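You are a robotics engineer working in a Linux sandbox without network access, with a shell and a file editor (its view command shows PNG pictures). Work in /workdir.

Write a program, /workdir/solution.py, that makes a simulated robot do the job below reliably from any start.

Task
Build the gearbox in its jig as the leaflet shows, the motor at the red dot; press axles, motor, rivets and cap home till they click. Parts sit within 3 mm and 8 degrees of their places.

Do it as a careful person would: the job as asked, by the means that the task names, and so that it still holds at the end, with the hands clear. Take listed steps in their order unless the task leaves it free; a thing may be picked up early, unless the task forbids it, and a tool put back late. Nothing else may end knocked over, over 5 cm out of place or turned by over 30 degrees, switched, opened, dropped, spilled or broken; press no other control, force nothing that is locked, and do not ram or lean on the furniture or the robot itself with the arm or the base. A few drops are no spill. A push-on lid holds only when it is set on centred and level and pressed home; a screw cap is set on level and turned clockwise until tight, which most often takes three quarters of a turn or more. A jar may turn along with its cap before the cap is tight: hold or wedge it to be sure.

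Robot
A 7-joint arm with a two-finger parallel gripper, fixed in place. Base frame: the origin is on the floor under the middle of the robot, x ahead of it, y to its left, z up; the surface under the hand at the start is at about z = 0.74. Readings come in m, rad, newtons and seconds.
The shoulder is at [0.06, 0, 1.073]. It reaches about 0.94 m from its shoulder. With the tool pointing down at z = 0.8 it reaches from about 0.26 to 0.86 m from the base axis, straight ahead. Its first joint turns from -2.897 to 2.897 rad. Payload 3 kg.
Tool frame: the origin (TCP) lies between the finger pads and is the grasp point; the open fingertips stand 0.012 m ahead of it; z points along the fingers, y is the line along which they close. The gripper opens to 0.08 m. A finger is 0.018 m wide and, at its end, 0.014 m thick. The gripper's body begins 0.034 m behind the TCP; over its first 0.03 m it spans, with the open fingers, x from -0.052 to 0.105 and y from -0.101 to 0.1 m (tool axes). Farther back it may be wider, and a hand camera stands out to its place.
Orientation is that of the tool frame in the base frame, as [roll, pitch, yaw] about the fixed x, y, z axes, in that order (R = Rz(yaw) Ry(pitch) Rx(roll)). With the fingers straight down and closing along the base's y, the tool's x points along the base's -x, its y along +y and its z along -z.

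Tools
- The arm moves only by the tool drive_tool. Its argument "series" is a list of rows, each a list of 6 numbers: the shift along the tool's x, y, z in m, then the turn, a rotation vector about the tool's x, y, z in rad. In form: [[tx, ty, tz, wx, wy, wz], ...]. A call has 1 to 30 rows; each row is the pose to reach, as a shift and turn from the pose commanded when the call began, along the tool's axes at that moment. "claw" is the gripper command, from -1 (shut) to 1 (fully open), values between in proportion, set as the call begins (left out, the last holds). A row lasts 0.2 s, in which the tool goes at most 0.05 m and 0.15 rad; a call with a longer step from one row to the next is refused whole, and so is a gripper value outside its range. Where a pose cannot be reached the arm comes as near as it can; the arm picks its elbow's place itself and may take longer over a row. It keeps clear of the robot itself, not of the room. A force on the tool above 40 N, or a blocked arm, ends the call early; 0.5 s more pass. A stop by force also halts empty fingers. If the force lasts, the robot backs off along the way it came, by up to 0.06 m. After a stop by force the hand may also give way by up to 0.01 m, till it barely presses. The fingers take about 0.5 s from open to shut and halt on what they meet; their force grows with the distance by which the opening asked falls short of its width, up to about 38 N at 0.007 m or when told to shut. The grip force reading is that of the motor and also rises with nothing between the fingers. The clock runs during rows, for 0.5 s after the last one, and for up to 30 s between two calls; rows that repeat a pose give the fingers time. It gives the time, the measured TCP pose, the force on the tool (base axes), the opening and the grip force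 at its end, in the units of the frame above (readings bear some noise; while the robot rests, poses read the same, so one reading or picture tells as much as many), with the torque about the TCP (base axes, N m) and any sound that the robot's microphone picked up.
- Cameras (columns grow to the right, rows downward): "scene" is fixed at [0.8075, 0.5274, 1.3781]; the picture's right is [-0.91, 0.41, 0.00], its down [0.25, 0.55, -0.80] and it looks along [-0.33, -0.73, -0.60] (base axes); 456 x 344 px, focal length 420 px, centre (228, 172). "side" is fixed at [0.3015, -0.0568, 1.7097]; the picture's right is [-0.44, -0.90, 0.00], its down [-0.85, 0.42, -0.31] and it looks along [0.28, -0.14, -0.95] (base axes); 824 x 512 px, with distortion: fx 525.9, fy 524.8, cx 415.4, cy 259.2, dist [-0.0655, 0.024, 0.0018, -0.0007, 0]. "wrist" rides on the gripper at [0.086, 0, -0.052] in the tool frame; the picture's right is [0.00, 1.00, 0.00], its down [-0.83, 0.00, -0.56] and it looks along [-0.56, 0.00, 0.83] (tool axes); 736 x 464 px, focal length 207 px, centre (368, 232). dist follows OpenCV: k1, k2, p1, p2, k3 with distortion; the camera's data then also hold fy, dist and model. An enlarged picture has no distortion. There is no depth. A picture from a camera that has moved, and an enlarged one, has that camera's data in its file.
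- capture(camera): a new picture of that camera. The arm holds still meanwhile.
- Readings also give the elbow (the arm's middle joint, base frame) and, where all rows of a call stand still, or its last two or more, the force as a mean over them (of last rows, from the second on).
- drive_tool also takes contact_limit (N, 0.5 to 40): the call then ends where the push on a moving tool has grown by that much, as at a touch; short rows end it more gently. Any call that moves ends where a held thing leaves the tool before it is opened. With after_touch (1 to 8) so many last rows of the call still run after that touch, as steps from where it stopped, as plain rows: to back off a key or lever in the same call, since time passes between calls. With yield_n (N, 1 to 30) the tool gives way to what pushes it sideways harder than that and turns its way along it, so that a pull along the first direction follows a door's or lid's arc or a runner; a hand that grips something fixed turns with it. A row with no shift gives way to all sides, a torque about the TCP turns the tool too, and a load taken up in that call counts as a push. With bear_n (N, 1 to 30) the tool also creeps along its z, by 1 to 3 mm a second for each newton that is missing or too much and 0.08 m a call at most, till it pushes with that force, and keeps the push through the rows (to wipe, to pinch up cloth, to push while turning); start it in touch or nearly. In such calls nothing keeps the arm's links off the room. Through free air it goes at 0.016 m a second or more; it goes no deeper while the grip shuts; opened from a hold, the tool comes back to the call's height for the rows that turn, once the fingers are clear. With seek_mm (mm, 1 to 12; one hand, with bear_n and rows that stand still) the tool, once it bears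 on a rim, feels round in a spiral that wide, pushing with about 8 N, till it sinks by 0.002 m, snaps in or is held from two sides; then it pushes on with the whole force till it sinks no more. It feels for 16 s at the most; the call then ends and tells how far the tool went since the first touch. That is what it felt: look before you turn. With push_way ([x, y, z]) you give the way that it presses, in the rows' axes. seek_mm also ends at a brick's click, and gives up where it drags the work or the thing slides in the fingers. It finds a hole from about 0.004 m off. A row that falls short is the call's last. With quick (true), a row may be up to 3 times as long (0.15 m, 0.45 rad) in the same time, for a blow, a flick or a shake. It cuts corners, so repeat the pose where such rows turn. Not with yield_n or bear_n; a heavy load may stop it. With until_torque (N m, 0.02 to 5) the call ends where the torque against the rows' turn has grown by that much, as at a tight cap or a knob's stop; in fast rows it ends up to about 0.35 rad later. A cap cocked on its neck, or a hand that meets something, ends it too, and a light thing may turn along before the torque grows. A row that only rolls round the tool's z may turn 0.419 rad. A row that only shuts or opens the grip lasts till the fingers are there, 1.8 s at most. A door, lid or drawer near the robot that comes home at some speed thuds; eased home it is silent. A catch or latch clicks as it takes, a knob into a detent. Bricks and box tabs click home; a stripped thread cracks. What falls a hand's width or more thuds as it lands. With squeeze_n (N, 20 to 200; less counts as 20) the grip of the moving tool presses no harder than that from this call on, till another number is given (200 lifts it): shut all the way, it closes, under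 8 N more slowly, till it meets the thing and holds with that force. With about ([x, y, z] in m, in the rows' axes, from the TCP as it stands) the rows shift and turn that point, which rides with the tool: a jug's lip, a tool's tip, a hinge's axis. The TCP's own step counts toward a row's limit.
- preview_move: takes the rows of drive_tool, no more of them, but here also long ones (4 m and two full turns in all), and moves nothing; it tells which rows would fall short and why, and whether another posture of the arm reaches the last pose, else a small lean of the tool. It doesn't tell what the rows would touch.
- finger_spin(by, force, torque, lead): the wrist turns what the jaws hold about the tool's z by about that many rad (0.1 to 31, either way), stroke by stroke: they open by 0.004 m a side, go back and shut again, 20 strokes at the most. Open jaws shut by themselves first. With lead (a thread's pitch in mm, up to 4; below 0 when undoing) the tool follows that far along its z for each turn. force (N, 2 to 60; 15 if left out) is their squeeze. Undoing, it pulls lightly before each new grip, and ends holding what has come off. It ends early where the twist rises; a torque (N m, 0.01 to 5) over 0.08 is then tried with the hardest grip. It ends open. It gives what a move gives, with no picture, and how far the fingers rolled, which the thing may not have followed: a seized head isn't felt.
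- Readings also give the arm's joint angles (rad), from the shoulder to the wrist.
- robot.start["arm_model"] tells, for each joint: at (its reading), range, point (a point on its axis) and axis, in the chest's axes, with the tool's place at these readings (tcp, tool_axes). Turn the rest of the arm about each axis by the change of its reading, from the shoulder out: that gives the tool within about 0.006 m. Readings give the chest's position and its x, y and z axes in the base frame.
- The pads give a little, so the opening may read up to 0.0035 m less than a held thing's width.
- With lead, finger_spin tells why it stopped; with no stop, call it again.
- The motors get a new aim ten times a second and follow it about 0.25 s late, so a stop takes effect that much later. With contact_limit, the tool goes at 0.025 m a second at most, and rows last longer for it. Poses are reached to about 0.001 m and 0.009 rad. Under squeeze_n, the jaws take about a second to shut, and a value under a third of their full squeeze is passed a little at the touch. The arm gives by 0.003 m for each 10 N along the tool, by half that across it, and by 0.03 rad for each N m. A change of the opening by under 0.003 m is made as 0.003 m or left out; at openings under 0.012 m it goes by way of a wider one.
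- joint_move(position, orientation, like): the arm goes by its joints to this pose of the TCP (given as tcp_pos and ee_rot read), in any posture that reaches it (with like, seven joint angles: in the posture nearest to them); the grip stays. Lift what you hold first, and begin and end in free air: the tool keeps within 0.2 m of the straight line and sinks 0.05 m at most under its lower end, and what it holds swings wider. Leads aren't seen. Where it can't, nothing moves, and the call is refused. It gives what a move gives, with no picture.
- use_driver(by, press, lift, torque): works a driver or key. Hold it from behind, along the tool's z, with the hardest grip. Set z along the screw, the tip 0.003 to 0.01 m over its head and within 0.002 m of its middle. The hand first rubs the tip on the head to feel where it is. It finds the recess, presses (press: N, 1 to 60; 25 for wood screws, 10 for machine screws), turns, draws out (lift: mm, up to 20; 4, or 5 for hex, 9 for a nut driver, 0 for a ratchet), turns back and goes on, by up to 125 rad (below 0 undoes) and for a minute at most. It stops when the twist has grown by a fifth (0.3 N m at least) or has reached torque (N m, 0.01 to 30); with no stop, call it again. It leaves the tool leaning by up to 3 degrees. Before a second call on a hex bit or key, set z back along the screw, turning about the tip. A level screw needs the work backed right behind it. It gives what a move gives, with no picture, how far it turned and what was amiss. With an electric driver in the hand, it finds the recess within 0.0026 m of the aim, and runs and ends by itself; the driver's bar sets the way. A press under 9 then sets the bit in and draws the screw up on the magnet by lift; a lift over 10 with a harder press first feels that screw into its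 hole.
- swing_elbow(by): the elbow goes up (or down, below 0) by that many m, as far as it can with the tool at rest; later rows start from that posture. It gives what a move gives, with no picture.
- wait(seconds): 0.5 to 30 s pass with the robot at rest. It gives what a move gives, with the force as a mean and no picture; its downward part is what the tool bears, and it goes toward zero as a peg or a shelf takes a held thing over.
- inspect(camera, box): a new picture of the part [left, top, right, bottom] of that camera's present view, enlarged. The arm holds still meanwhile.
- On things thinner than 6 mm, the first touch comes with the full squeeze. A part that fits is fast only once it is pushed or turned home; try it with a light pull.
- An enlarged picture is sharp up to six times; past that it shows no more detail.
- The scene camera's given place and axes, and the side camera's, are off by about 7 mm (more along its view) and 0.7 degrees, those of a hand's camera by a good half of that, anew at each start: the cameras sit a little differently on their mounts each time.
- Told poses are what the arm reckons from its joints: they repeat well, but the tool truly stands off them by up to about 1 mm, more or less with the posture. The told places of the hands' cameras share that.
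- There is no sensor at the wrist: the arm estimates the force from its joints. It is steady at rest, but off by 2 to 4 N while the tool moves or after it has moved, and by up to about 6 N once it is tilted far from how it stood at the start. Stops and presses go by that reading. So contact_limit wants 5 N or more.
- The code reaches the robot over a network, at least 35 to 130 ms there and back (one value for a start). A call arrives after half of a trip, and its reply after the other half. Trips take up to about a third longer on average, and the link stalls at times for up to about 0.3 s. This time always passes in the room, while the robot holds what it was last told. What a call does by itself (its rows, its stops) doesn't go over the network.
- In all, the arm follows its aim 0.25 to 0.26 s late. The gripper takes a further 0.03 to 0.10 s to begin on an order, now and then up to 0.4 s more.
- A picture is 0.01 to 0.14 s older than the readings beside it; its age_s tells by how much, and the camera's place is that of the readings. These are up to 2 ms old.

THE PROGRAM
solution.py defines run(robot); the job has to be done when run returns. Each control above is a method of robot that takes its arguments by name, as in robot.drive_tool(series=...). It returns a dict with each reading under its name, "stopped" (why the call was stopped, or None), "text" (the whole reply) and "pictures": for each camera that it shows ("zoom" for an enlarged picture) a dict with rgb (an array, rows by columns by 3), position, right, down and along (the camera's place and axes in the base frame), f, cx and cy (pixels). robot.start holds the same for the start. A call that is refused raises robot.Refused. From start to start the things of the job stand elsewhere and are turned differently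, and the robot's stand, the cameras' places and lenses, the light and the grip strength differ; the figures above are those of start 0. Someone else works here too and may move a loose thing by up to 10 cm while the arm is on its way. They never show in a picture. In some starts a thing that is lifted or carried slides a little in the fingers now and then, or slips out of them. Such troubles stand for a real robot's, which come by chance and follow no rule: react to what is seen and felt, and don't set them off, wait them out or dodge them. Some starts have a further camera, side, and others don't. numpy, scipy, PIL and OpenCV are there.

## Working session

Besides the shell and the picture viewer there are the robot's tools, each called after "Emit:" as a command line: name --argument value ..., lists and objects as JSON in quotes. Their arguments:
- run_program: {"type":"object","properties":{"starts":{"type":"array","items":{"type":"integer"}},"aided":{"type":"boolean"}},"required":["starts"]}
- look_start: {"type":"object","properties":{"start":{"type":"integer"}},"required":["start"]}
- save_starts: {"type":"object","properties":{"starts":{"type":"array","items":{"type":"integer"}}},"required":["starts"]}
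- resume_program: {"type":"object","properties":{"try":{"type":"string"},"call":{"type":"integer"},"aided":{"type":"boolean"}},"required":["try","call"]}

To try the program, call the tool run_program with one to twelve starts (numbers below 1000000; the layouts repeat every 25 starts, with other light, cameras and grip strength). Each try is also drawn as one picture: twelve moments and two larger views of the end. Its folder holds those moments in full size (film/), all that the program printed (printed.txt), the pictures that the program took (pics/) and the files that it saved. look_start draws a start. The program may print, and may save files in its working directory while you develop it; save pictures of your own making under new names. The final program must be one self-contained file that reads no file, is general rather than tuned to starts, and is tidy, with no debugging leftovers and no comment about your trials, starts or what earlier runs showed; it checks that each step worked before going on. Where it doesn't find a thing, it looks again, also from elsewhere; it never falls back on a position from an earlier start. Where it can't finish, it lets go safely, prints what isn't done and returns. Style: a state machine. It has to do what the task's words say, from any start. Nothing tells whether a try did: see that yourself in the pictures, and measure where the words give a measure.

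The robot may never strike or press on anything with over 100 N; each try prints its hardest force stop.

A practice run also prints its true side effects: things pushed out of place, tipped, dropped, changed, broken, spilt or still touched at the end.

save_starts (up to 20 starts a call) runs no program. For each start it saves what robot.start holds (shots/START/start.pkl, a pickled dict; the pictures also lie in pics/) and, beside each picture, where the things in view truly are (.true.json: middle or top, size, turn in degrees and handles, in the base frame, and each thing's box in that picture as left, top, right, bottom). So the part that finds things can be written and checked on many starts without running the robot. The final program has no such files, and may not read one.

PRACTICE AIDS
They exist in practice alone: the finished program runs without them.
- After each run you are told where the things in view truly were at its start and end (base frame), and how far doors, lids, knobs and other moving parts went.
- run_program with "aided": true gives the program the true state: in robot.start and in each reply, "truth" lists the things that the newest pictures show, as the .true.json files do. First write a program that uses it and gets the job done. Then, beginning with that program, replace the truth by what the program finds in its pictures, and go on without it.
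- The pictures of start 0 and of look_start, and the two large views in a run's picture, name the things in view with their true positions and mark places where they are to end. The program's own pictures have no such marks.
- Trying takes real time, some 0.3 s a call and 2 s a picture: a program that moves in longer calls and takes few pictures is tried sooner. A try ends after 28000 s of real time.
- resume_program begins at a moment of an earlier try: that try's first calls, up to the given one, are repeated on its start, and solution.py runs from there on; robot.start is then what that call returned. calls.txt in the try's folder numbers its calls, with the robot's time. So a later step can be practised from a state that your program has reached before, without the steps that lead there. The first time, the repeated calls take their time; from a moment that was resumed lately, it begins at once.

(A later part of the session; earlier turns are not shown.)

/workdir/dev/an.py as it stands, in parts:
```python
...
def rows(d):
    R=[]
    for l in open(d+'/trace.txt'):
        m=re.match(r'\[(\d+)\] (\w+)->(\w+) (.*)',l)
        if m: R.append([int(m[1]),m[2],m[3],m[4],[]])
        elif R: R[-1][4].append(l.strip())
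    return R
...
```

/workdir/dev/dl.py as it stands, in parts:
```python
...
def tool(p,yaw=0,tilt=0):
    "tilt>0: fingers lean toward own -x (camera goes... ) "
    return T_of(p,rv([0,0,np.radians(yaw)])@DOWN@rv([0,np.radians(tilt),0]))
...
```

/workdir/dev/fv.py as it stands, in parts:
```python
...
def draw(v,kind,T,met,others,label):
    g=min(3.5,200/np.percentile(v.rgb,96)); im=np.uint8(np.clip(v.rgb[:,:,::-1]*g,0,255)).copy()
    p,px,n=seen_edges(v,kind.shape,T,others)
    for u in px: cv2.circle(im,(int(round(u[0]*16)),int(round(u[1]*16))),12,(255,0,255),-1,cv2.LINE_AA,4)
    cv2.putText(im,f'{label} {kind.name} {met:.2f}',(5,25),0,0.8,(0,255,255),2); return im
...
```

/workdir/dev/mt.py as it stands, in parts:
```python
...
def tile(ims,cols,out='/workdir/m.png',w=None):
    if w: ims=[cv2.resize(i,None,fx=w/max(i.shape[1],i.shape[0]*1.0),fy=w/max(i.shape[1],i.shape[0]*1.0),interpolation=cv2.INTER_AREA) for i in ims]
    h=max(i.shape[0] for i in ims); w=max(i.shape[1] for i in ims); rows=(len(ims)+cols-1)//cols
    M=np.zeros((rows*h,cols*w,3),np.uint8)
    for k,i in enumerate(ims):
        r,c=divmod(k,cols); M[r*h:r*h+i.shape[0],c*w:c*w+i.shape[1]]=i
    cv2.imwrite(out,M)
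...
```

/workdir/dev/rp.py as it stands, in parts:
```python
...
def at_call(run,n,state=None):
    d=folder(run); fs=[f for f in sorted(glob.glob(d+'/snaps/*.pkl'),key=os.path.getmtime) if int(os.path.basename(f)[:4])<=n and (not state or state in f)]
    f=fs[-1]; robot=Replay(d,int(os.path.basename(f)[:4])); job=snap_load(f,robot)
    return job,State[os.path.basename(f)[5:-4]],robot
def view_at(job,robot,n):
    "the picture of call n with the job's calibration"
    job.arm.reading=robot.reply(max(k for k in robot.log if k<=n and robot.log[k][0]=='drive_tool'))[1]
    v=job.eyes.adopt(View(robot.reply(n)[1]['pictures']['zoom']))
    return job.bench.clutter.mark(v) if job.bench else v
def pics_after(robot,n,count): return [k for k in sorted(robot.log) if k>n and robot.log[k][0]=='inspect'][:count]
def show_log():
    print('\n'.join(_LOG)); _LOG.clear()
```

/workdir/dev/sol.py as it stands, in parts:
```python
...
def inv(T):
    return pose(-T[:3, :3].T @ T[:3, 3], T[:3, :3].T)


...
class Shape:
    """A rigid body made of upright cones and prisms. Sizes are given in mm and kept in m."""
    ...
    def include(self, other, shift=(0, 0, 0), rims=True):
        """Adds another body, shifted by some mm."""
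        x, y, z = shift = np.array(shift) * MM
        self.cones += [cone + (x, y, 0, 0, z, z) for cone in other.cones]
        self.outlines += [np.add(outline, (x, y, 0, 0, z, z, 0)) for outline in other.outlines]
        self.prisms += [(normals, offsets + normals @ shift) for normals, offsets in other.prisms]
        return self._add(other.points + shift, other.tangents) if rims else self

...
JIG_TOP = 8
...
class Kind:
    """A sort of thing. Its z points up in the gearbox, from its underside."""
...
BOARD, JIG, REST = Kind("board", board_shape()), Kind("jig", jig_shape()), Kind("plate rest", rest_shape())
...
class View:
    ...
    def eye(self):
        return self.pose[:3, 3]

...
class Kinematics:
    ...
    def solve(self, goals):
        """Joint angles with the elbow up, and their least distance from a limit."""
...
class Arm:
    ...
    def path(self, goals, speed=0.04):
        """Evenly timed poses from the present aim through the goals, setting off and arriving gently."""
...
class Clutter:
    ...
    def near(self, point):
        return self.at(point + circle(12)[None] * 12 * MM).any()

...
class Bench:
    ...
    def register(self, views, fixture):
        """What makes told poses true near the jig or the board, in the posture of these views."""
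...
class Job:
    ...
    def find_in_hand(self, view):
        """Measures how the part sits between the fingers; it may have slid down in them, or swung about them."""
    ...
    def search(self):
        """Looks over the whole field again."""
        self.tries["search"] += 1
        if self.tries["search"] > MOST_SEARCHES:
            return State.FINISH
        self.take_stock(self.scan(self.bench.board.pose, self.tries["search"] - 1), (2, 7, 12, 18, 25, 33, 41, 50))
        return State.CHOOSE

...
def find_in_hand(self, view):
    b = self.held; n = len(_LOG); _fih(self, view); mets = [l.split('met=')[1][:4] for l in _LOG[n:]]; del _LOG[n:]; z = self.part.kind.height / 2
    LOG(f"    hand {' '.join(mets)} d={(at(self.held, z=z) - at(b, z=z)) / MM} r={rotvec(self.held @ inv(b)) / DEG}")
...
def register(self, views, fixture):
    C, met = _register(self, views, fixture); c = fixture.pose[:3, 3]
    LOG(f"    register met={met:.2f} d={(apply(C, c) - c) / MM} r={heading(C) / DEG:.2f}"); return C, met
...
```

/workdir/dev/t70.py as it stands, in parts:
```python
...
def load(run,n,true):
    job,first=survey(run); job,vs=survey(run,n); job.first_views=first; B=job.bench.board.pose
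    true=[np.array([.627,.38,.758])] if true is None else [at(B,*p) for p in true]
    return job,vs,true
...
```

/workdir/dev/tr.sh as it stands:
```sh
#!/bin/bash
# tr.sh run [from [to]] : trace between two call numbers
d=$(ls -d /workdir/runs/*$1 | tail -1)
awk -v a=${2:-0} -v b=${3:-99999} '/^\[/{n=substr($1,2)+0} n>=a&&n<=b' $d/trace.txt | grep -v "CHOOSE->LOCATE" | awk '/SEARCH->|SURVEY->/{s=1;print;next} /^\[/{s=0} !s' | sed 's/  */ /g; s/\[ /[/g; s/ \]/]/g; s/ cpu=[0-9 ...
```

View /workdir/m.png

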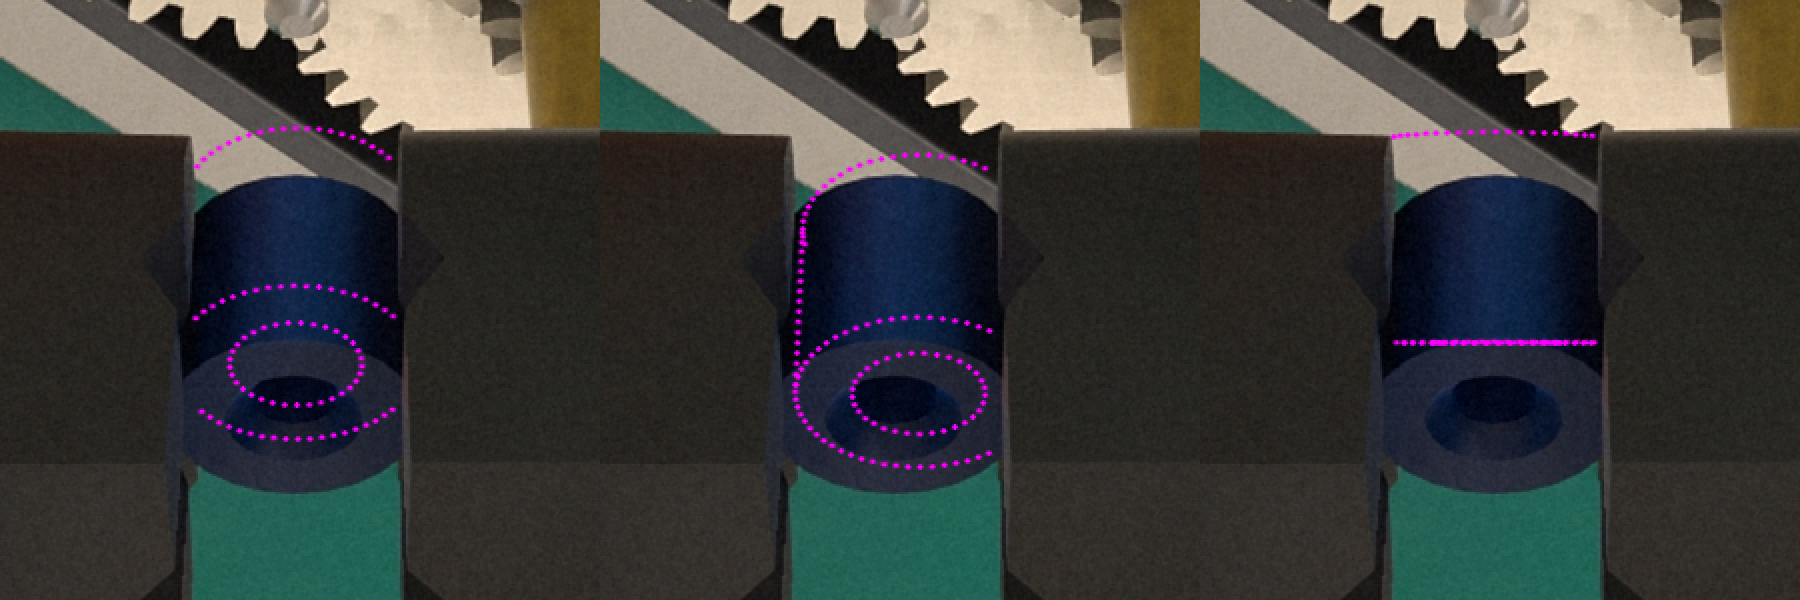

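```bash
cd /workdir && grep -h -A2 "ALIGN->.* \(blue\|red\|yellow\) sleeve\|ALIGN->.* cap" runs/03[3-7]_*/trace.txt | grep -o "^\[[0-9]*\] ALIGN->[A-Z]* [a-z]*\|hand [0-9.]*\| d=\[[^]]*\] r=\[.*" | paste - - - | awk '{print}' | sed 's/ALIGN->//; s/  */ /g' | python -c "
import sys,re,numpy as np
for l in sys.stdin:
    m=re.search(r'd=\[(.*?)\] r=\[(.*?)\]',l)
    if m and np.linalg.norm(np.array(m[1].split(),float))>1: print(' '.join(l.split()))
" | cut -c1-110 | head -40; sed -n '/^def seen_edges/,$p' src/d_view.py; sed -n '/^def identify/,/^def [a-hj-z]/p' src/h_find.py; grep -n "^def \|^class " src/h_find.py
```

```text
[329] INSERT red hand 0.94 d=[-0.03 -0.03 -1.5 ] r=[-0.57 0.28 0. ]
[348] INSERT yellow hand 0.95 d=[-0.09 -0.01 -1.32] r=[-0.11 -1.38 0.01]
[330] INSERT blue hand 0.89 d=[ 0.01 -0.1 -2.1 ] r=[-0.08 0.29 0. ]
[667] INSERT cap hand 0.87 d=[-0.16 -0.12 -1.47] r=[-1.04 0.04 0. ]
[351] INSERT red hand 0.95 d=[ 0.01 -0.05 -1.08] r=[ 0.45 -0.27 0. ]
[370] INSERT yellow hand 0.88 d=[-0.05 0.01 -1.21] r=[ 0.35 0.19 -0. ]
[389] INSERT blue hand 0.92 d=[ 0.02 -0.07 -1.88] r=[-0.32 -0.38 -0. ]
[318] INSERT yellow hand 0.93 d=[-0.09 -0.06 -1.15] r=[-0.25 -0.93 0.02]
[273] INSERT red hand 0.96 d=[-0.43 -0.13 -1.64] r=[ 0.18 -0.23 -0.05]
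[340] INSERT blue hand 0.92 d=[ 0.55 -0.11 0.96] r=[ 1.43 -1.1 -0.19]
[317] CARRY blue hand 0.36 d=[ 1.73 0.13 -0.46] r=[ 0.4 32.07 0. ]
[321] CARRY blue hand 0.39 d=[1.72 0.17 1.4 ] r=[-1.45 5.56 1.1 ]
[324] CARRY blue hand 0.18 d=[-1.79 -0.06 -1.33] r=[ 0.19 -5.42 0.03]
[327] CARRY blue hand 0.42 d=[1.24 0.07 1.62] r=[-2.13 5.42 1.36]
[331] INSERT blue hand 0.82 d=[-1.53 -0.19 -2.26] r=[-0.15 -1.11 0.21]
[321] INSERT yellow hand 0.95 d=[-0.22 0.04 -1.81] r=[-0.14 -0.04 0.02]
[340] CARRY blue hand 0.40 d=[ 1.04 0.09 -1.78] r=[ 0.22 35.41 -0.08]
[343] CARRY blue hand 0.54 d=[-1.51 -0.02 -1.56] r=[ 0.35 -35.76 -0.49]
[321] INSERT yellow hand 0.96 d=[-0.53 -0.1 -1.56] r=[-0.25 -1.26 0.09]
[340] INSERT blue hand 0.93 d=[-0.03 -0.06 -2.54] r=[ 0. -0.16 -0. ]
[635] CARRY cap hand 0.46 d=[-1.02 -0.09 -0.92] r=[ 1. -14.47 -0.32]
[314] INSERT red hand 0.94 d=[ 0.01 -0.08 -1.13] r=[ 0.14 -0.16 0. ]
[353] CARRY blue hand 0.45 d=[ 1.43 -0.02 -1.44] r=[ 0.67 34.04 -0.41]
[357] CARRY blue hand 0.47 d=[-2.68 -0.19 -0.52] r=[ -0.92 -34.5 -0.49]
[324] INSERT red hand 0.92 d=[-0.56 -0.01 -1.34] r=[-0.06 0.03 0.03]
[362] INSERT blue hand 0.90 d=[ 0.03 0.05 -1.89] r=[ 0.58 -0.45 0. ]
[326] INSERT blue hand 0.89 d=[-0.01 -0.1 -2.14] r=[-0.05 -0.23 0. ]
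[638] INSERT cap hand 0.87 d=[-0.05 -0.12 -1.12] r=[-1.27 0.02 -0. ]
[331] INSERT red hand 0.95 d=[ 0.04 -0.03 -1.09] r=[-0.76 -0.95 0. ]
[369] INSERT blue hand 0.93 d=[ 0.12 -0.08 -2.51] r=[-0.71 0.66 0. ]
[606] INSERT cap hand 0.82 d=[-0.12 -0.08 -1.31] r=[-1.78 0.01 -0. ]
[276] INSERT red hand 0.94 d=[-0.42 -0.04 -1.23] r=[-0.54 3.15 0.16]
[295] INSERT yellow hand 0.96 d=[-0.46 -0.09 -1.82] r=[ 0.02 0.01 -0. ]
[583] INSERT cap hand 0.86 d=[-0.09 0.04 -1.09] r=[ 1.79 0.24 -0. ]
[328] INSERT yellow hand 0.89 d=[-0.22 0.1 -1.52] r=[ 0.1 -0.96 -0.02]
[486] INSERT yellow hand 0.97 d=[-0.44 -0.06 -1.87] r=[-0.01 -0.61 0. ]
[338] INSERT red hand 0.93 d=[-0.04 0.03 -1.28] r=[-0.28 -0.23 -0. ]
[376] INSERT blue hand 0.86 d=[-0.05 -0.08 -2.31] r=[-0.77 0.13 -0. ]
[281] INSERT red hand 0.94 d=[-0.01 -0.03 -1.86] r=[-0.07 0.13 -0. ]
[319] INSERT blue hand 0.94 d=[-0.01 -0.02 -1.92] r=[ 0.01 0.21 -0. ]
def seen_edges(view, shape, T, others=(), camera=None, hand=True):
    """The edge points of a shape at T that a view shows, with their pixels and their normals there."""
    camera = view.pose if camera is None else camera
    eye = apply(inv(T), camera[:3, 3])
    points, tangents = shape.edges(eye)
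    to_camera = inv(camera) @ T
    pixels = view.pixels(apply(to_camera, points))
    keep = view.holds(pixels, 4) & ~shape.hides(points, eye)
    for other, place in itertools.chain(view.hand if hand else (), others):
        relative = inv(place) @ T
        keep[keep] = ~other.hides(apply(relative, points[keep]), apply(relative, eye), 0.2 * MM)
    points, pixels = points[keep], pixels[keep]
    along = view.pixels(apply(to_camera, points + 1e-4 * tangents[keep])) - pixels
    length = np.linalg.norm(along, axis=1)
    keep = length > 0.25 * 1e-4 * view.f / np.linalg.norm(eye - points, axis=1)
    return points[keep], pixels[keep], (along / length[:, None])[keep][:, ::-1] * (1, -1)


def edge_peaks(view, pixels, normals, reach, count=4):
    """The strongest edges along each normal: their offsets in pixels, and their strengths from 0 to 1."""
    step = max(0.5, reach / 24)
    offsets = np.arange(-math.ceil(reach / step) - 2, math.ceil(reach / step) + 3) * step
    line = pixels[:, None] + offsets[None, :, None] * normals[:, None]
    across = (normals[:, ::-1] * (1, -1))[:, None]
    colour = sum(sample(view.light, line + side * across) for side in (-2, -1, 0, 1, 2)) / 5
    colour = cv2.GaussianBlur(colour, (5, 1), 0.9)
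    change = np.linalg.norm(colour[:, 2:] - colour[:, :-2], axis=2) / min(step, 1.0)
    level = colour[:, 1:-1].mean(2) + 1e-4
    relative = change / (2.2 * (level + 0.08 * level ** 0.55))
    left, middle, right = change[:, :-2], change[:, 1:-1], change[:, 2:]
    height = np.where((middle >= left) & (middle > right), relative[:, 1:-1], 0)
    best = np.argsort(-height, axis=1)[:, :count]
    left, middle, right, height = (np.take_along_axis(a, best, 1) for a in (left, middle, right, height))
    shift = 0.5 * (left - right) / np.minimum(left - 2 * middle + right, -1e-6)
    floor = 0.035 + 1.5 * np.percentile(relative, 25)
    strength = height ** 3 / (height ** 3 + floor ** 3) * (0.7 + 0.3 * height / (height.max(1, keepdims=True) + 1e-6))
    return offsets[best + 2] + np.clip(shift, -1, 1) * step, strength


def fit_edges(scene, start, spread, widths):
    """Fits parameters so that model edges meet picture edges.

    scene(x) lists (view, shape, pose, others, camera pose); start and spread are the prior; widths are
    the search widths in mm, round by round. Returns the parameters and the share of edges that were met.
    """
    x = np.array(start, float)
    spread = np.asarray(spread, float)
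    met = 0.0
    for width in widths:
        items = scene(x)
        probes = [scene(x + 1e-5 * e) for e in np.eye(len(x))]
        groups = []
        for k, (view, shape, T, others, camera) in enumerate(items):
            points, pixels, normals = seen_edges(view, shape, T, others, camera)
            if len(points) < 4:
                continue
            scale = view.f * MM / np.median(apply(inv(camera) @ T, points)[:, 2])
            sigma = max(width * scale, 1.0)
            slopes = [((view.pixels(apply(inv(p[k][4]) @ p[k][2], points)) - pixels) * normals).sum(1) / 1e-5
                      for p in probes]
            groups.append((np.column_stack(slopes), *edge_peaks(view, pixels, normals, 2.5 * sigma),
                           np.full(len(points), sigma)))
        if not groups:
            return x, 0.0
        J, peaks, strength, sigma = (np.concatenate(g) for g in zip(*groups))
        step = np.zeros(len(x))
        for _ in range(4):
            miss = peaks - (J @ step)[:, None]
            likely = strength * np.exp(-0.5 * (miss / sigma[:, None]) ** 2)
            weights = likely / (likely.sum(1, keepdims=True) + 0.25)
            total = weights.sum(1) / sigma ** 2
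            A = J.T @ (J * total[:, None]) + np.diag(spread ** -2.0)
            b = J.T @ ((weights * peaks).sum(1) / sigma ** 2) + (start - x) / spread ** 2
            step = np.linalg.solve(A, b)
        x = x + step
        met = float(likely.max(1).mean())
    return x, met


def fit_pose(views, kind, T, spread, widths, others=(), axes=np.eye(3)):
    """Fits a thing's pose; spread is the prior in mm and degrees, along and about the axes.

    How large a thing looks tells its distance only to a hundredth, so a lone camera may move along its view.
    A gear's teeth are fitted too, but how they stand is no part of its pose.
    """
    centre = at(T, z=kind.height / 2)
    spread = np.r_[np.array(spread[:3]) * MM, np.array(spread[3:]) * DEG,
                   0.01 if len(views) == 1 else 1e-6, 5 * DEG if kind.toothed else 1e-6]

    def placed(x):
        return pose(centre + axes @ x[:3], rot(axes @ x[3:6])) @ moved(T, -centre)

    def scene(x):
        return [(v, kind.toothed or kind.shape, placed(x) @ flat_pose(0, 0, 0, x[7]), others,
                 moved(v.pose, x[6] * (centre - v.eye))) for v in views]

    x, met = max((fit_edges(scene, np.r_[np.zeros(7), phase * DEG], spread, widths)
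                  for phase in np.arange(0, max(kind.pitch, 1), 3.34)), key=second)
    return placed(x), met
def identify(kind, centre, views, others, floor, expected=None, close=True):
    """How a small part rests near a place: a score up to 1, and its pose."""
    reach = 12 * MM + 0.4 * kind.radius if close else 6 * MM + 0.7 * kind.radius
    others = [thing for thing in others if thing.kind.length or thing.kind is BOARD or thing.kind is JIG
              or distance(thing.middle, centre) < 0.1]
    patches = [Patch(view, kind, centre, reach, others) for view in views]
    steps = np.arange(-reach, reach, patches[0].cell * 1.5)
    places = centre + np.stack(np.meshgrid(steps, steps, steps), -1).reshape(-1, 3)
    places = places[np.linalg.norm(places - centre, axis=1) < reach]
    shifts = [patch.shifts(places) for patch in patches]
    guesses = []
    for R, penalty in attitudes(kind, close):
        T = about_middle(kind, centre, R)
        score = sum(patch.scores(T)[index] for patch, index in zip(patches, shifts)) / len(patches) - penalty
        score -= places[:, 2] < centre[2] + floor - apply(T, kind.shape.corners)[:, 2].min() - 3 * MM
        guesses.append((score.max(), about_middle(kind, places[score.argmax()], R)))
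    guesses.sort(key=lambda guess: -guess[0])
    if not close:
        return guesses[0][0] / 1.6, guesses[0][1]
    starts = [] if expected is None else [expected]
    for _, T in guesses:
        if all(angle_between(T[:3, 2], other[:3, 2]) > 20 * DEG or other is expected for other in starts):
            starts.append(T)
    solids = [thing.solid for thing in others]

    def fitted(T, lean=12.0, bonus=0.0):
        streak = int(kind is AXLE and abs(T[2, 2]) < 0.75)
        spread = np.array((2, 2, 2, lean, lean, 12)) / (1 + streak)
        T, met = fit_pose(views, kind, T, spread, (1.2, 0.8, 0.5, 0.35, 0.25)[streak:], solids)
        by_edges, by_colours = (0.35, 0.65) if streak else (0.75, 0) if kind is AXLE else (0.6, 0.4)
        return by_edges * met + by_colours * np.mean([patch.colour_score(T) for patch in patches]) + bonus, T

    best, before = max(map(fitted, starts[:4]), key=first), 0.0
    if best[0] < 0.75:
        best = max(best, *map(fitted, starts[4:10]), key=first)
    while max(before + 0.015, 0.3) < best[0] < 0.75:
        before, best = best[0], max(best, *map(fitted, neighbours(kind, best[1])), key=first)
    plumb = settled(kind, best[1], 15)
    if kind is AXLE and abs(best[1][2, 2]) < 0.6:
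        level = about_middle(kind, at(plumb, z=kind.height / 2), frame_along(plumb[:3, 2] * (1, 1, 0)))
        return max(best, fitted(level, 0.01, 0.07), key=first)
    return max(best, fitted(plumb, 0.01, 0.02), key=first) if abs(plumb[2, 2]) > 0.9999 else best


def likely_places(kind, views, board, others, levels, count):
8:def grid(T, xs, ys, cell, z=0.0):
14:def shares(views, masks, points):
24:def best_rectangle(inside, around, halves, cell, step):
38:def spot_board(views, frame, xs, ys, cell, step):
50:def spot_slab(kind, views, board, others):
67:class Clutter:
122:def evidence(view, colours, others, centre=None):
138:class Patch:
202:def attitudes(kind, leaning):
212:def about_middle(kind, middle, R):
216:def neighbours(kind, T):
226:def identify(kind, centre, views, others, floor, expected=None, close=True):
270:def likely_places(kind, views, board, others, levels, count):
293:def nearest_views(views, point, count):
298:def find_parts(kind, count, views, board, others, levels, doubted, last_seen=None):
```

```bash
cd /workdir/dev && W=200 ./tr.sh 037_start211 749 800 | grep -v "^ fit" | cut -c1-150 | head -24; W=200 ./tr.sh 036_start19 514 535 | cut -c1-150 | head -12; python - <<'E'
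from fv import *
ims=[]
for run,n in (('033_start18',482),('036_start19',524),('036_start19',540),('037_start211',761),('037_start211',777),('037_start211',800)):
    job,st,robot=at_call(run,n,'ALIGN'); n0=robot.n; ks=pics_after(robot,n0,2); v=view_at(job,robot,ks[1]); k=job.part.kind
    job.find_in_hand(v); ims.append(draw(v,k,v.tool@job.held,0,[],f'{run[-7:]} {n0}'))
tile(ims,3,w=620)
E
```

```text
[749] LOCATE->PLAN rivet b=[-100.96 -189.06 5.43] t90 t=1447
 identify rivet score=0.78 d=[-0.06 0.6 -0.41] tilt=90
[753] PLAN->PICK rivet b=[-100.96 -189.06 5.43] t90 goal=seat cost=5.5 w=9.5 rough=False tilt 50->40 lift=4.0 mid=[-1.02 0. 15.06] t=1447
[753] PICK->CARRY rivet b=[-100.96 -189.06 5.43] t90 gap=8.5 t=1462
[759] CARRY->ALIGN rivet b=[-100.96 -189.06 5.43] t90 t=1474
[761] ALIGN->INSERT rivet b=[-214.4 -79.26 62.84] t0 seat[0.2 18.61 0.27] t=1477
 register met=0.57 d=[2.64 0.09 1.04] r=1.02
 hand 0.93 0.96 0.96 0.60 0.60 0.52 0.93 0.93 d=[0.18 0.06 0.09] r=[-0.11 -0.64 0.09]
[764] INSERT->ALIGN rivet b=[-214.4 -79.26 62.84] t0 seat[0.2 18.61 0.27] t=1484
 #765 ['contact_limit=7'] row 6: the force on the tool p=[648.6 85.8 803.8] F=[0. -1. 2.] 
 #766 [] p=[648.6 85.6 803.8] F=[-0. -0. 8.] 
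 #767 [] p=[648.6 85.6 803.8] F=[-1. -0. 10.] 
[769] ALIGN->INSERT rivet b=[-214.36 -82.65 55.63] t0 seat[3.52 11.39 0.19] t=1486
 register met=0.58 d=[2.55 -0.31 0.74] r=0.71
 hand 0.92 0.96 0.68 0.61 0.60 0.56 0.52 0.92 d=[0.04 0. -0.05] r=[0.04 -0.01 -0.03]
[772] INSERT->ALIGN rivet b=[-214.36 -82.65 55.63] t0 seat[3.52 11.39 0.19] t=1494
 #773 ['contact_limit=7'] row 6: the force on the tool p=[648.8 86.1 803.6] F=[1. -1. 1.] 
 #774 [] p=[648.8 86. 803.6] F=[2. -1. 7.] 
 #775 [] p=[648.8 86. 803.6] F=[2. -2. 9.] 
[777] ALIGN->INSERT rivet b=[-214.36 -82.24 56.69] t0 seat[3.11 12.45 0.14] t=1496
 register met=0.57 d=[2.56 -0.12 0.75] r=0.84
 hand 0.91 0.95 0.93 0.58 0.62 0.51 0.91 0.91 d=[0.03 -0. -0.04] r=[-0.06 0.02 0.05]
[780] INSERT->ALIGN rivet b=[-214.36 -82.24 56.69] t0 seat[3.11 12.45 0.14] t=1503
 #781 ['contact_limit=7'] row 6: the force on the tool p=[649.2 85.8 803.6] F=[0. -0. 1.] 
[517] PLAN->PICK rivet b=[17.68 -57.87 17.03] t0 goal=seat cost=0.3 w=9.5 rough=False tilt 0->0 lift=0.0 mid=[0. 0. 14.] t=1069
[517] PICK->CARRY rivet b=[17.68 -57.87 17.03] t0 gap=8.6 t=1083
 fit rivet met=0.92 d=[-0.26 0. 0.12] r=[0.01 -0. -0.]
[523] CARRY->ALIGN rivet b=[17.68 -57.87 17.03] t0 t=1088
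[524] ALIGN->INSERT rivet b=[-335.81 -121.18 63.69] t0 seat[0.05 19.68 0.14] t=1091
 register met=0.73 d=[0.43 -0.08 -0.72] r=-0.00
 hand 0.52 0.73 0.72 0.53 0.51 0.71 0.49 0.55 0.52 0.71 0.72 0.65 0.64 0.68 0.55 0.54 0.52 0.74 0.69 0.69 0.68 0.65 0.53 0.51 0.50 0.73 0.67 0.69 0.68
[527] INSERT->ALIGN rivet b=[-335.81 -121.18 63.69] t0 seat[0.05 19.68 0.14] t=1099
 #528 ['contact_limit=7'] row 7: the force on the tool p=[599.8 207.7 807.] F=[2. 1. 1.] 
 #530 [] p=[599.9 207.7 807.] F=[1. 1. 10.] 
[532] ALIGN->INSERT rivet b=[-335.53 -121.87 57.4] t0 seat[0.71 13.39 0.24] t=1101
 register met=0.69 d=[0.44 0.3 -0.17] r=0.10
```

View /workdir/m.png

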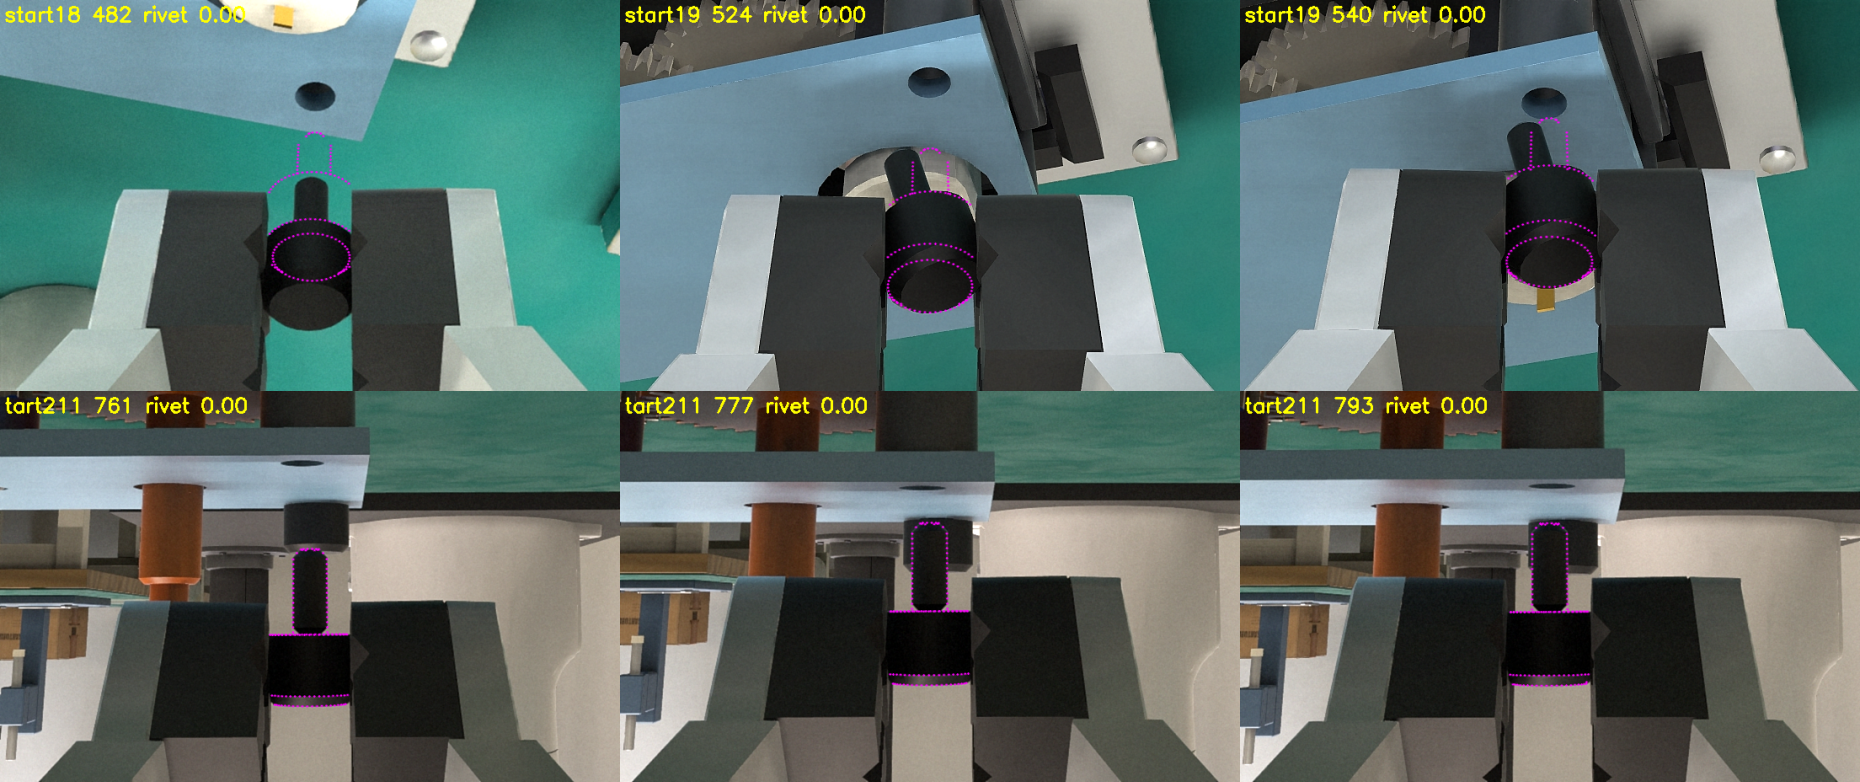

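```bash
cd /workdir/dev && cat > t86.py <<'E'
from fv import *
def reg_draw(run,n):
    job,st,robot=at_call(run,n,'ALIGN'); n0=robot.n; ks=pics_after(robot,n0,2); vs=[view_at(job,robot,k) for k in ks]; b=job.bench
    C,met=b.register(vs,b.jig); near=Shape()
    for step in b.built: near.include(step.kind.shape, np.add(step.seat,(0,0,JIG_TOP)),rims=not step.kind.toothed)
    whole=Shape().include(near).include(JIG.shape); out=[]
    for E in (np.eye(4),C):
        out.append(draw(vs[0],Kind('x',whole),inv(E)@b.jig.pose,met,[],''))
    return out
if __name__=='__main__':
    ims=reg_draw(sys.argv[1],int(sys.argv[2])); show_log(); tile(ims,2,w=950)
E
python t86.py 037_start211 761; grep -h "register met" ../runs/03[3-7]_*/trace.txt | python -c "
import sys,re,numpy as np
R=np.array([[float(m[1]),*map(float,m[2].split()),float(m[3])] for m in (re.search(r'met=([\d.]+) d=\[(.*?)\] r=(\S+)',l) for l in sys.stdin)])
print(len(R)); print('met',np.percentile(R[:,0],[0,1,5,50])); print('dxy',np.percentile(np.hypot(R[:,1],R[:,2]),[50,90,97,99,100])); print('dz',np.percentile(abs(R[:,3]),[50,90,97,99,100])); print('r',np.percentile(abs(R[:,4]),[50,90,97,99,100]))"
```

```text
    register met=0.58 d=[2.624 0.09  1.038] r=1.01
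1094
met [0.   0.22 0.57 0.72]
dxy [0.65783734 1.14391849 1.62936402 2.46302039 2.82063823]
dz [0.21   0.62   0.88   0.9907 1.49  ]
r [0.07 0.22 0.35 0.71 1.04]
```

View /workdir/m.png

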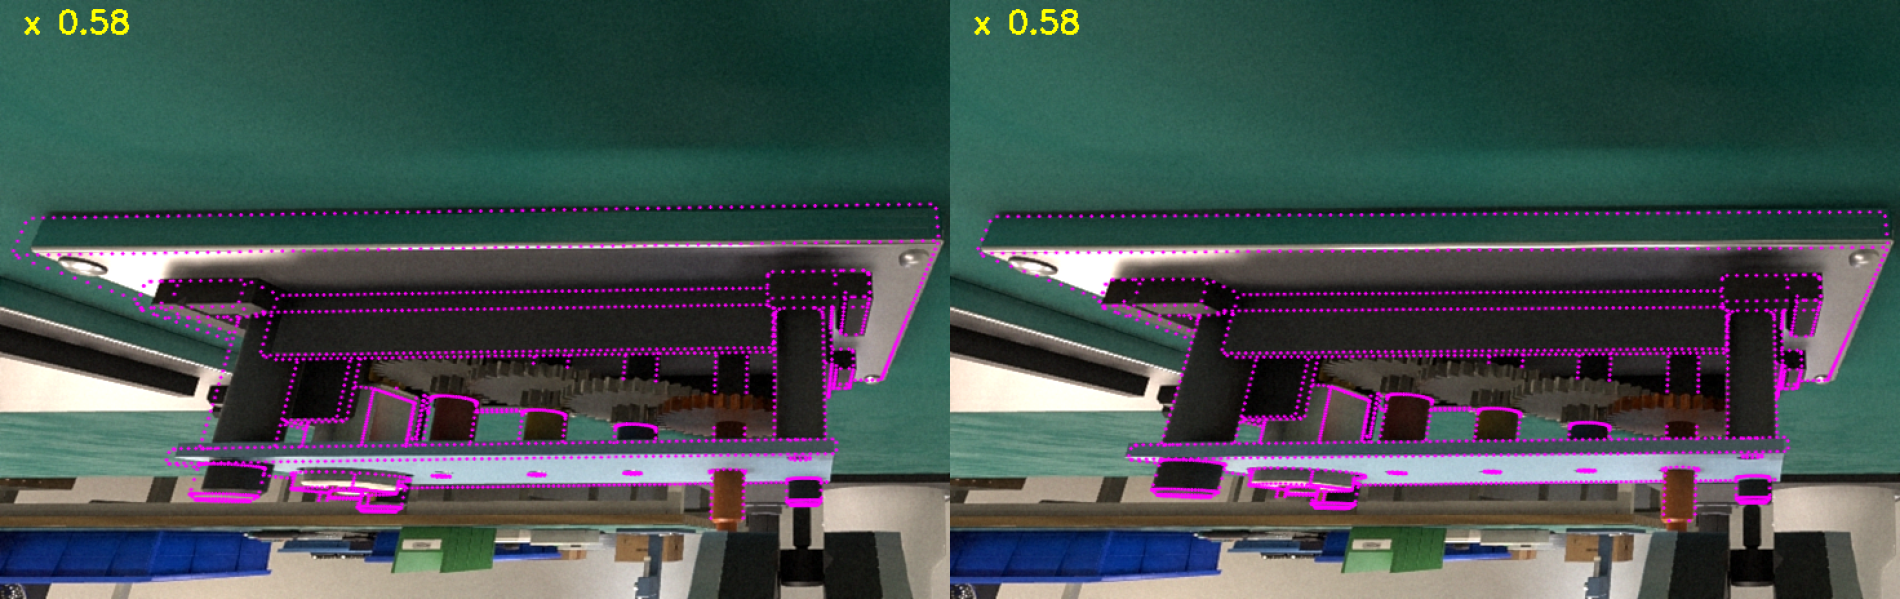

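```bash
cd /workdir/dev && cat > t87.py <<'E'
from rp import *
from sol import *
import re
np.set_printoptions(legacy='1.25',precision=2,suppress=True,linewidth=200)
for d in sorted(glob.glob('/workdir/runs/03[3-7]_start*')):
    if not os.path.exists(d+'/log.pkl'): continue
    L=pickle.load(open(d+'/log.pkl','rb')); lines=open(d+'/trace.txt').read().split('\n'); rows=[]; last=None
    for i,l in enumerate(lines):
        m=re.match(r'\[(\d+)\] (ALIGN|CHECK)->\w+ (.*?) b=\[(.*?)\]',l)
        if not m or 'register' not in lines[i+1]: continue
        b=np.array(m[4].split(),float)
        if b[0]>-190 or m[3]=='case': continue
        r=re.search(r'met=([\d.]+) d=\[(.*?)\] r=(\S+)',lines[i+1]); n=int(m[1]); k=max(k for k in L if k<=n and L[k][0]=='drive_tool')
        R=Rotation.from_euler('xyz',L[k][2]['ee_rot']).as_matrix()
        if float(r[1])<0.4 or last is not None and np.abs(R-last).max()<0.05: continue
        last=R; rows.append((R,np.array(r[2].split(),float)))
    if len(rows)<12: continue
    cam=np.array([[0,1,0],[-.83,0,-.56],[-.56,0,.83]]).T
    A=np.vstack([np.hstack([np.eye(3),R@cam]) for R,_ in rows]); y=np.concatenate([e for _,e in rows])
    x=np.linalg.solve(A.T@A+0.1*np.eye(6),A.T@y); x0=np.mean([e for _,e in rows],0)
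    print(os.path.basename(d),len(rows),'base',x[:3],'camera right/down/along',x[3:],'rms raw %.2f mean-only %.2f both %.2f'%(np.sqrt(np.mean(y**2)),np.sqrt(np.mean((y.reshape(-1,3)-x0)**2)),np.sqrt(np.mean((y-A@x)**2))))
E
python t87.py; cat ../src/g_eyes.py | sed -n 1,104p
```

```text
033_start15 20 base [ 0.09 -0.23 -0.79] camera right/down/along [-0.05  0.11 -0.55] rms raw 0.43 mean-only 0.27 both 0.24
033_start18 17 base [0.79 0.35 0.09] camera right/down/along [ 0.02 -0.39 -0.03] rms raw 0.49 mean-only 0.24 both 0.19
033_start22 17 base [0.69 0.58 0.14] camera right/down/along [-0.02 -0.16 -0.36] rms raw 0.55 mean-only 0.29 both 0.25
033_start23 14 base [ 1.11 -0.35  0.02] camera right/down/along [ 0.13 -0.55 -0.25] rms raw 0.68 mean-only 0.39 both 0.28
033_start24 15 base [ 0.45  0.35 -0.3 ] camera right/down/along [-0.04 -0.23 -0.3 ] rms raw 0.44 mean-only 0.32 both 0.25
033_start7 16 base [ 0.58 -0.35 -0.05] camera right/down/along [ 0.3  -0.39 -0.3 ] rms raw 0.50 mean-only 0.43 both 0.33
034_start0 20 base [ 0.35  0.32 -0.69] camera right/down/along [-0.14 -0.32 -0.51] rms raw 0.55 mean-only 0.39 both 0.18
034_start15 19 base [-0.09  0.57 -0.4 ] camera right/down/along [-0.06 -0.19 -0.54] rms raw 0.36 mean-only 0.31 both 0.22
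034_start2 18 base [-0.22 -0.19 -0.47] camera right/down/along [ 0.16 -0.15 -0.49] rms raw 0.43 mean-only 0.32 both 0.24
034_start23 19 base [ 0.78 -0.08 -0.32] camera right/down/along [ 0.05 -0.3  -0.51] rms raw 0.51 mean-only 0.37 both 0.23
036_start1 12 base [-0.23 -0.19 -0.04] camera right/down/along [ 0.05 -0.2  -0.26] rms raw 0.37 mean-only 0.23 both 0.19
036_start18 18 base [ 0.76  0.86 -0.1 ] camera right/down/along [ 0.02 -0.35 -0.2 ] rms raw 0.64 mean-only 0.34 both 0.29
036_start19 15 base [ 0.66 -0.28 -0.09] camera right/down/along [-0.03 -0.25 -0.14] rms raw 0.50 mean-only 0.30 both 0.27
036_start23 18 base [0.99 0.07 0.13] camera right/down/along [ 0.05 -0.74 -0.2 ] rms raw 0.56 mean-only 0.43 both 0.29
036_start24 17 base [ 0.16 -0.13 -0.7 ] camera right/down/along [ 0.04  0.17 -0.68] rms raw 0.31 mean-only 0.29 both 0.20
036_start7 17 base [ 0.38  0.11 -0.04] camera right/down/along [ 0.06 -0.5  -0.28] rms raw 0.39 mean-only 0.38 both 0.26
037_start203 18 base [ 0.09  0.48 -0.99] camera right/down/along [-0.17  0.   -0.85] rms raw 0.48 mean-only 0.40 both 0.21
037_start204 13 base [ 0.41  0.11 -0.48] camera right/down/along [-0.01 -0.35 -0.47] rms raw 0.40 mean-only 0.31 both 0.15
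037_start205 16 base [ 0.31  0.58 -0.55] camera right/down/along [-0.01 -0.36 -0.61] rms raw 0.49 mean-only 0.42 both 0.27
037_start208 17 base [ 0.51 -0.06 -0.37] camera right/down/along [-0.09 -0.16 -0.47] rms raw 0.39 mean-only 0.30 both 0.21
037_start211 26 base [ 0.49 -0.27 -0.7 ] camera right/down/along [-0.35  0.12 -0.48] rms raw 0.69 mean-only 0.54 both 0.47


# ---------------------------------------------------------------- the hand's camera

def finger_poses(tool, gap):
    return [tool @ pose((0, side * gap / 2, 0), np.column_stack([side * EY, EZ, side * EX])) for side in SIDES]


def finger_edges(gap):
    """The edges of the fingertips that show best, in the tool's frame."""
    shape = Shape(0.5)
    for side, ends in itertools.product(SIDES, (
            ((8, 1.5, 10.3), (8, 12.5, 10.3)), ((8.75, 9.35, -5), (8.75, 9.35, 8)), ((8.75, 14.2, -5), (8.75, 14.15, 7)),
            ((8.75, 2, -5.5), (8.75, 8, -5.5)), ((-8.75, 1.5, -5.5), (-8.75, 7.5, -5.5)), ((7, 8.1, -5.5), (-7, 8.1, -5.5)))):
        shape.line(*((x, side * (y + gap / 2 / MM), z) for x, y, z in ends))
    return shape


class Eyes:
    """Takes pictures with the wrist camera and knows how that camera truly sits on the hand."""

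    def __init__(self, robot, arm):
        self.robot, self.arm = robot, arm
        self.lens = View(robot.start["pictures"]["wrist"])
        self.mount = inv(arm.pose) @ self.lens.told
        self.fix = np.eye(4)
        self.gains = np.ones(3, np.float32)
        self.adopt(self.lens)

    def camera(self, tool):
        return tool @ self.mount @ self.fix

    def adopt(self, view):
        """Ties a view to the arm's reading, from which the camera's own told place stands off a little."""
        view.tool, view.gap = self.arm.pose, self.arm.gap
        view.told = view.tool @ self.mount
        view.hand = [(FINGER, T) for T in finger_poses(view.tool, view.gap)] + [(PALM, view.tool)]
        return self.correct(view)

    def correct(self, view):
        view.pose = view.told @ self.fix
        view.gains = self.gains
        return view

    def look(self, points, margin=0.0):
        """An enlarged picture that shows the points with a margin (m) round them."""
        local = apply(inv(self.camera(self.arm.pose)), np.atleast_2d(points))
        pixels, size = self.lens.pixels(local) + 0.5, np.array(self.lens.size)
        span = np.ptp(pixels, axis=0) + 2 * margin * self.lens.f / np.median(local[:, 2])
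        span = size * np.clip((span / size).max(), 1 / 6, 1)
        corner = np.clip((pixels.min(0) + pixels.max(0) - span) / 2, 0, size - span)
        reply = self.robot.inspect(camera="wrist", box=[*map(float, corner), *map(float, corner + span)])
        return self.adopt(View(reply["pictures"]["zoom"]))

    def look_down(self):
        """The part of the picture that is free of the hand."""
        width, height = self.lens.size
        box = np.array([0.206 * width, 0.037 * height, 0.794 * width, 0.625 * height])
        return self.adopt(View(self.robot.inspect(camera="wrist", box=box.tolist())["pictures"]["zoom"]))

    def look_at_fingers(self):
        view = self.look(np.vstack([apply(T, FINGER.blocks[0]) for T in finger_poses(self.arm.pose, self.arm.gap)]), 0.012)
        view.hand = []
        return view

    def fit_place(self, views):
        """Finds the camera's place on the hand from the fingers in a narrow and a wide opening."""
        shapes = [finger_edges(view.gap) for view in views]

        def scene(x, count=len(views)):
            return [(v, s, v.tool, (), v.told @ pose(x, self.fix[:3, :3])) for v, s in zip(views[:count], shapes)]

        best = (self.fix[:3, 3], 0.0)
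        for shift in sorted(itertools.product(range(-12, 13, 3), range(-12, 13, 3), (0, -8, 8)), key=np.linalg.norm):
            fit = fit_edges(lambda x: scene(x, 1), self.fix[:3, 3] + np.array(shift) * MM, [5 * MM] * 3, (2, 1.2, 0.7, 0.4))
            best = max(best, fit, key=second)
            if best[1] > 0.8:
                break
        self.fix[:3, 3], met = fit_edges(scene, best[0], [5 * MM] * 3, (1.5, 1, 0.6, 0.4, 0.25, 0.15))
        return met

    def fit_turn(self, views, things, widths):
        """Finds the camera's turn on the hand from things that lie flat, and corrects their poses."""
        def poses(x):
            return [nudged(thing.pose, np.r_[step[:3], 0, 0, step[3]]) for thing, step in zip(things, x[3:].reshape(-1, 4))]

        def scene(x):
            fix = nudged(self.fix, np.r_[0, 0, 0, x[:3]])
            return [(v, thing.kind.shape, T, (), v.told @ fix) for thing, T in zip(things, poses(x)) for v in views]

        spread = np.r_[[0.5 * DEG] * 3, [8 * MM, 8 * MM, 4 * MM, 3 * DEG] * len(things)]
        x, met = fit_edges(scene, np.zeros(len(spread)), spread, widths)
        self.fix = nudged(self.fix, np.r_[0, 0, 0, x[:3]])
        for thing, T in zip(things, poses(x)):
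            thing.pose = T
        for view in views:
            self.correct(view)
        return met

    def balance(self, views, board):
        """Sets the colour gains from the board's known colour."""
        points = grid(board.pose, (-140, 140), (-40, 30), 4, 6)
        seen = np.vstack([sample(v.rgb, v.project(points))[v.holds(v.project(points))] for v in views])
        self.gains[:] = BOARD_RGB / np.median(seen, axis=0)
```

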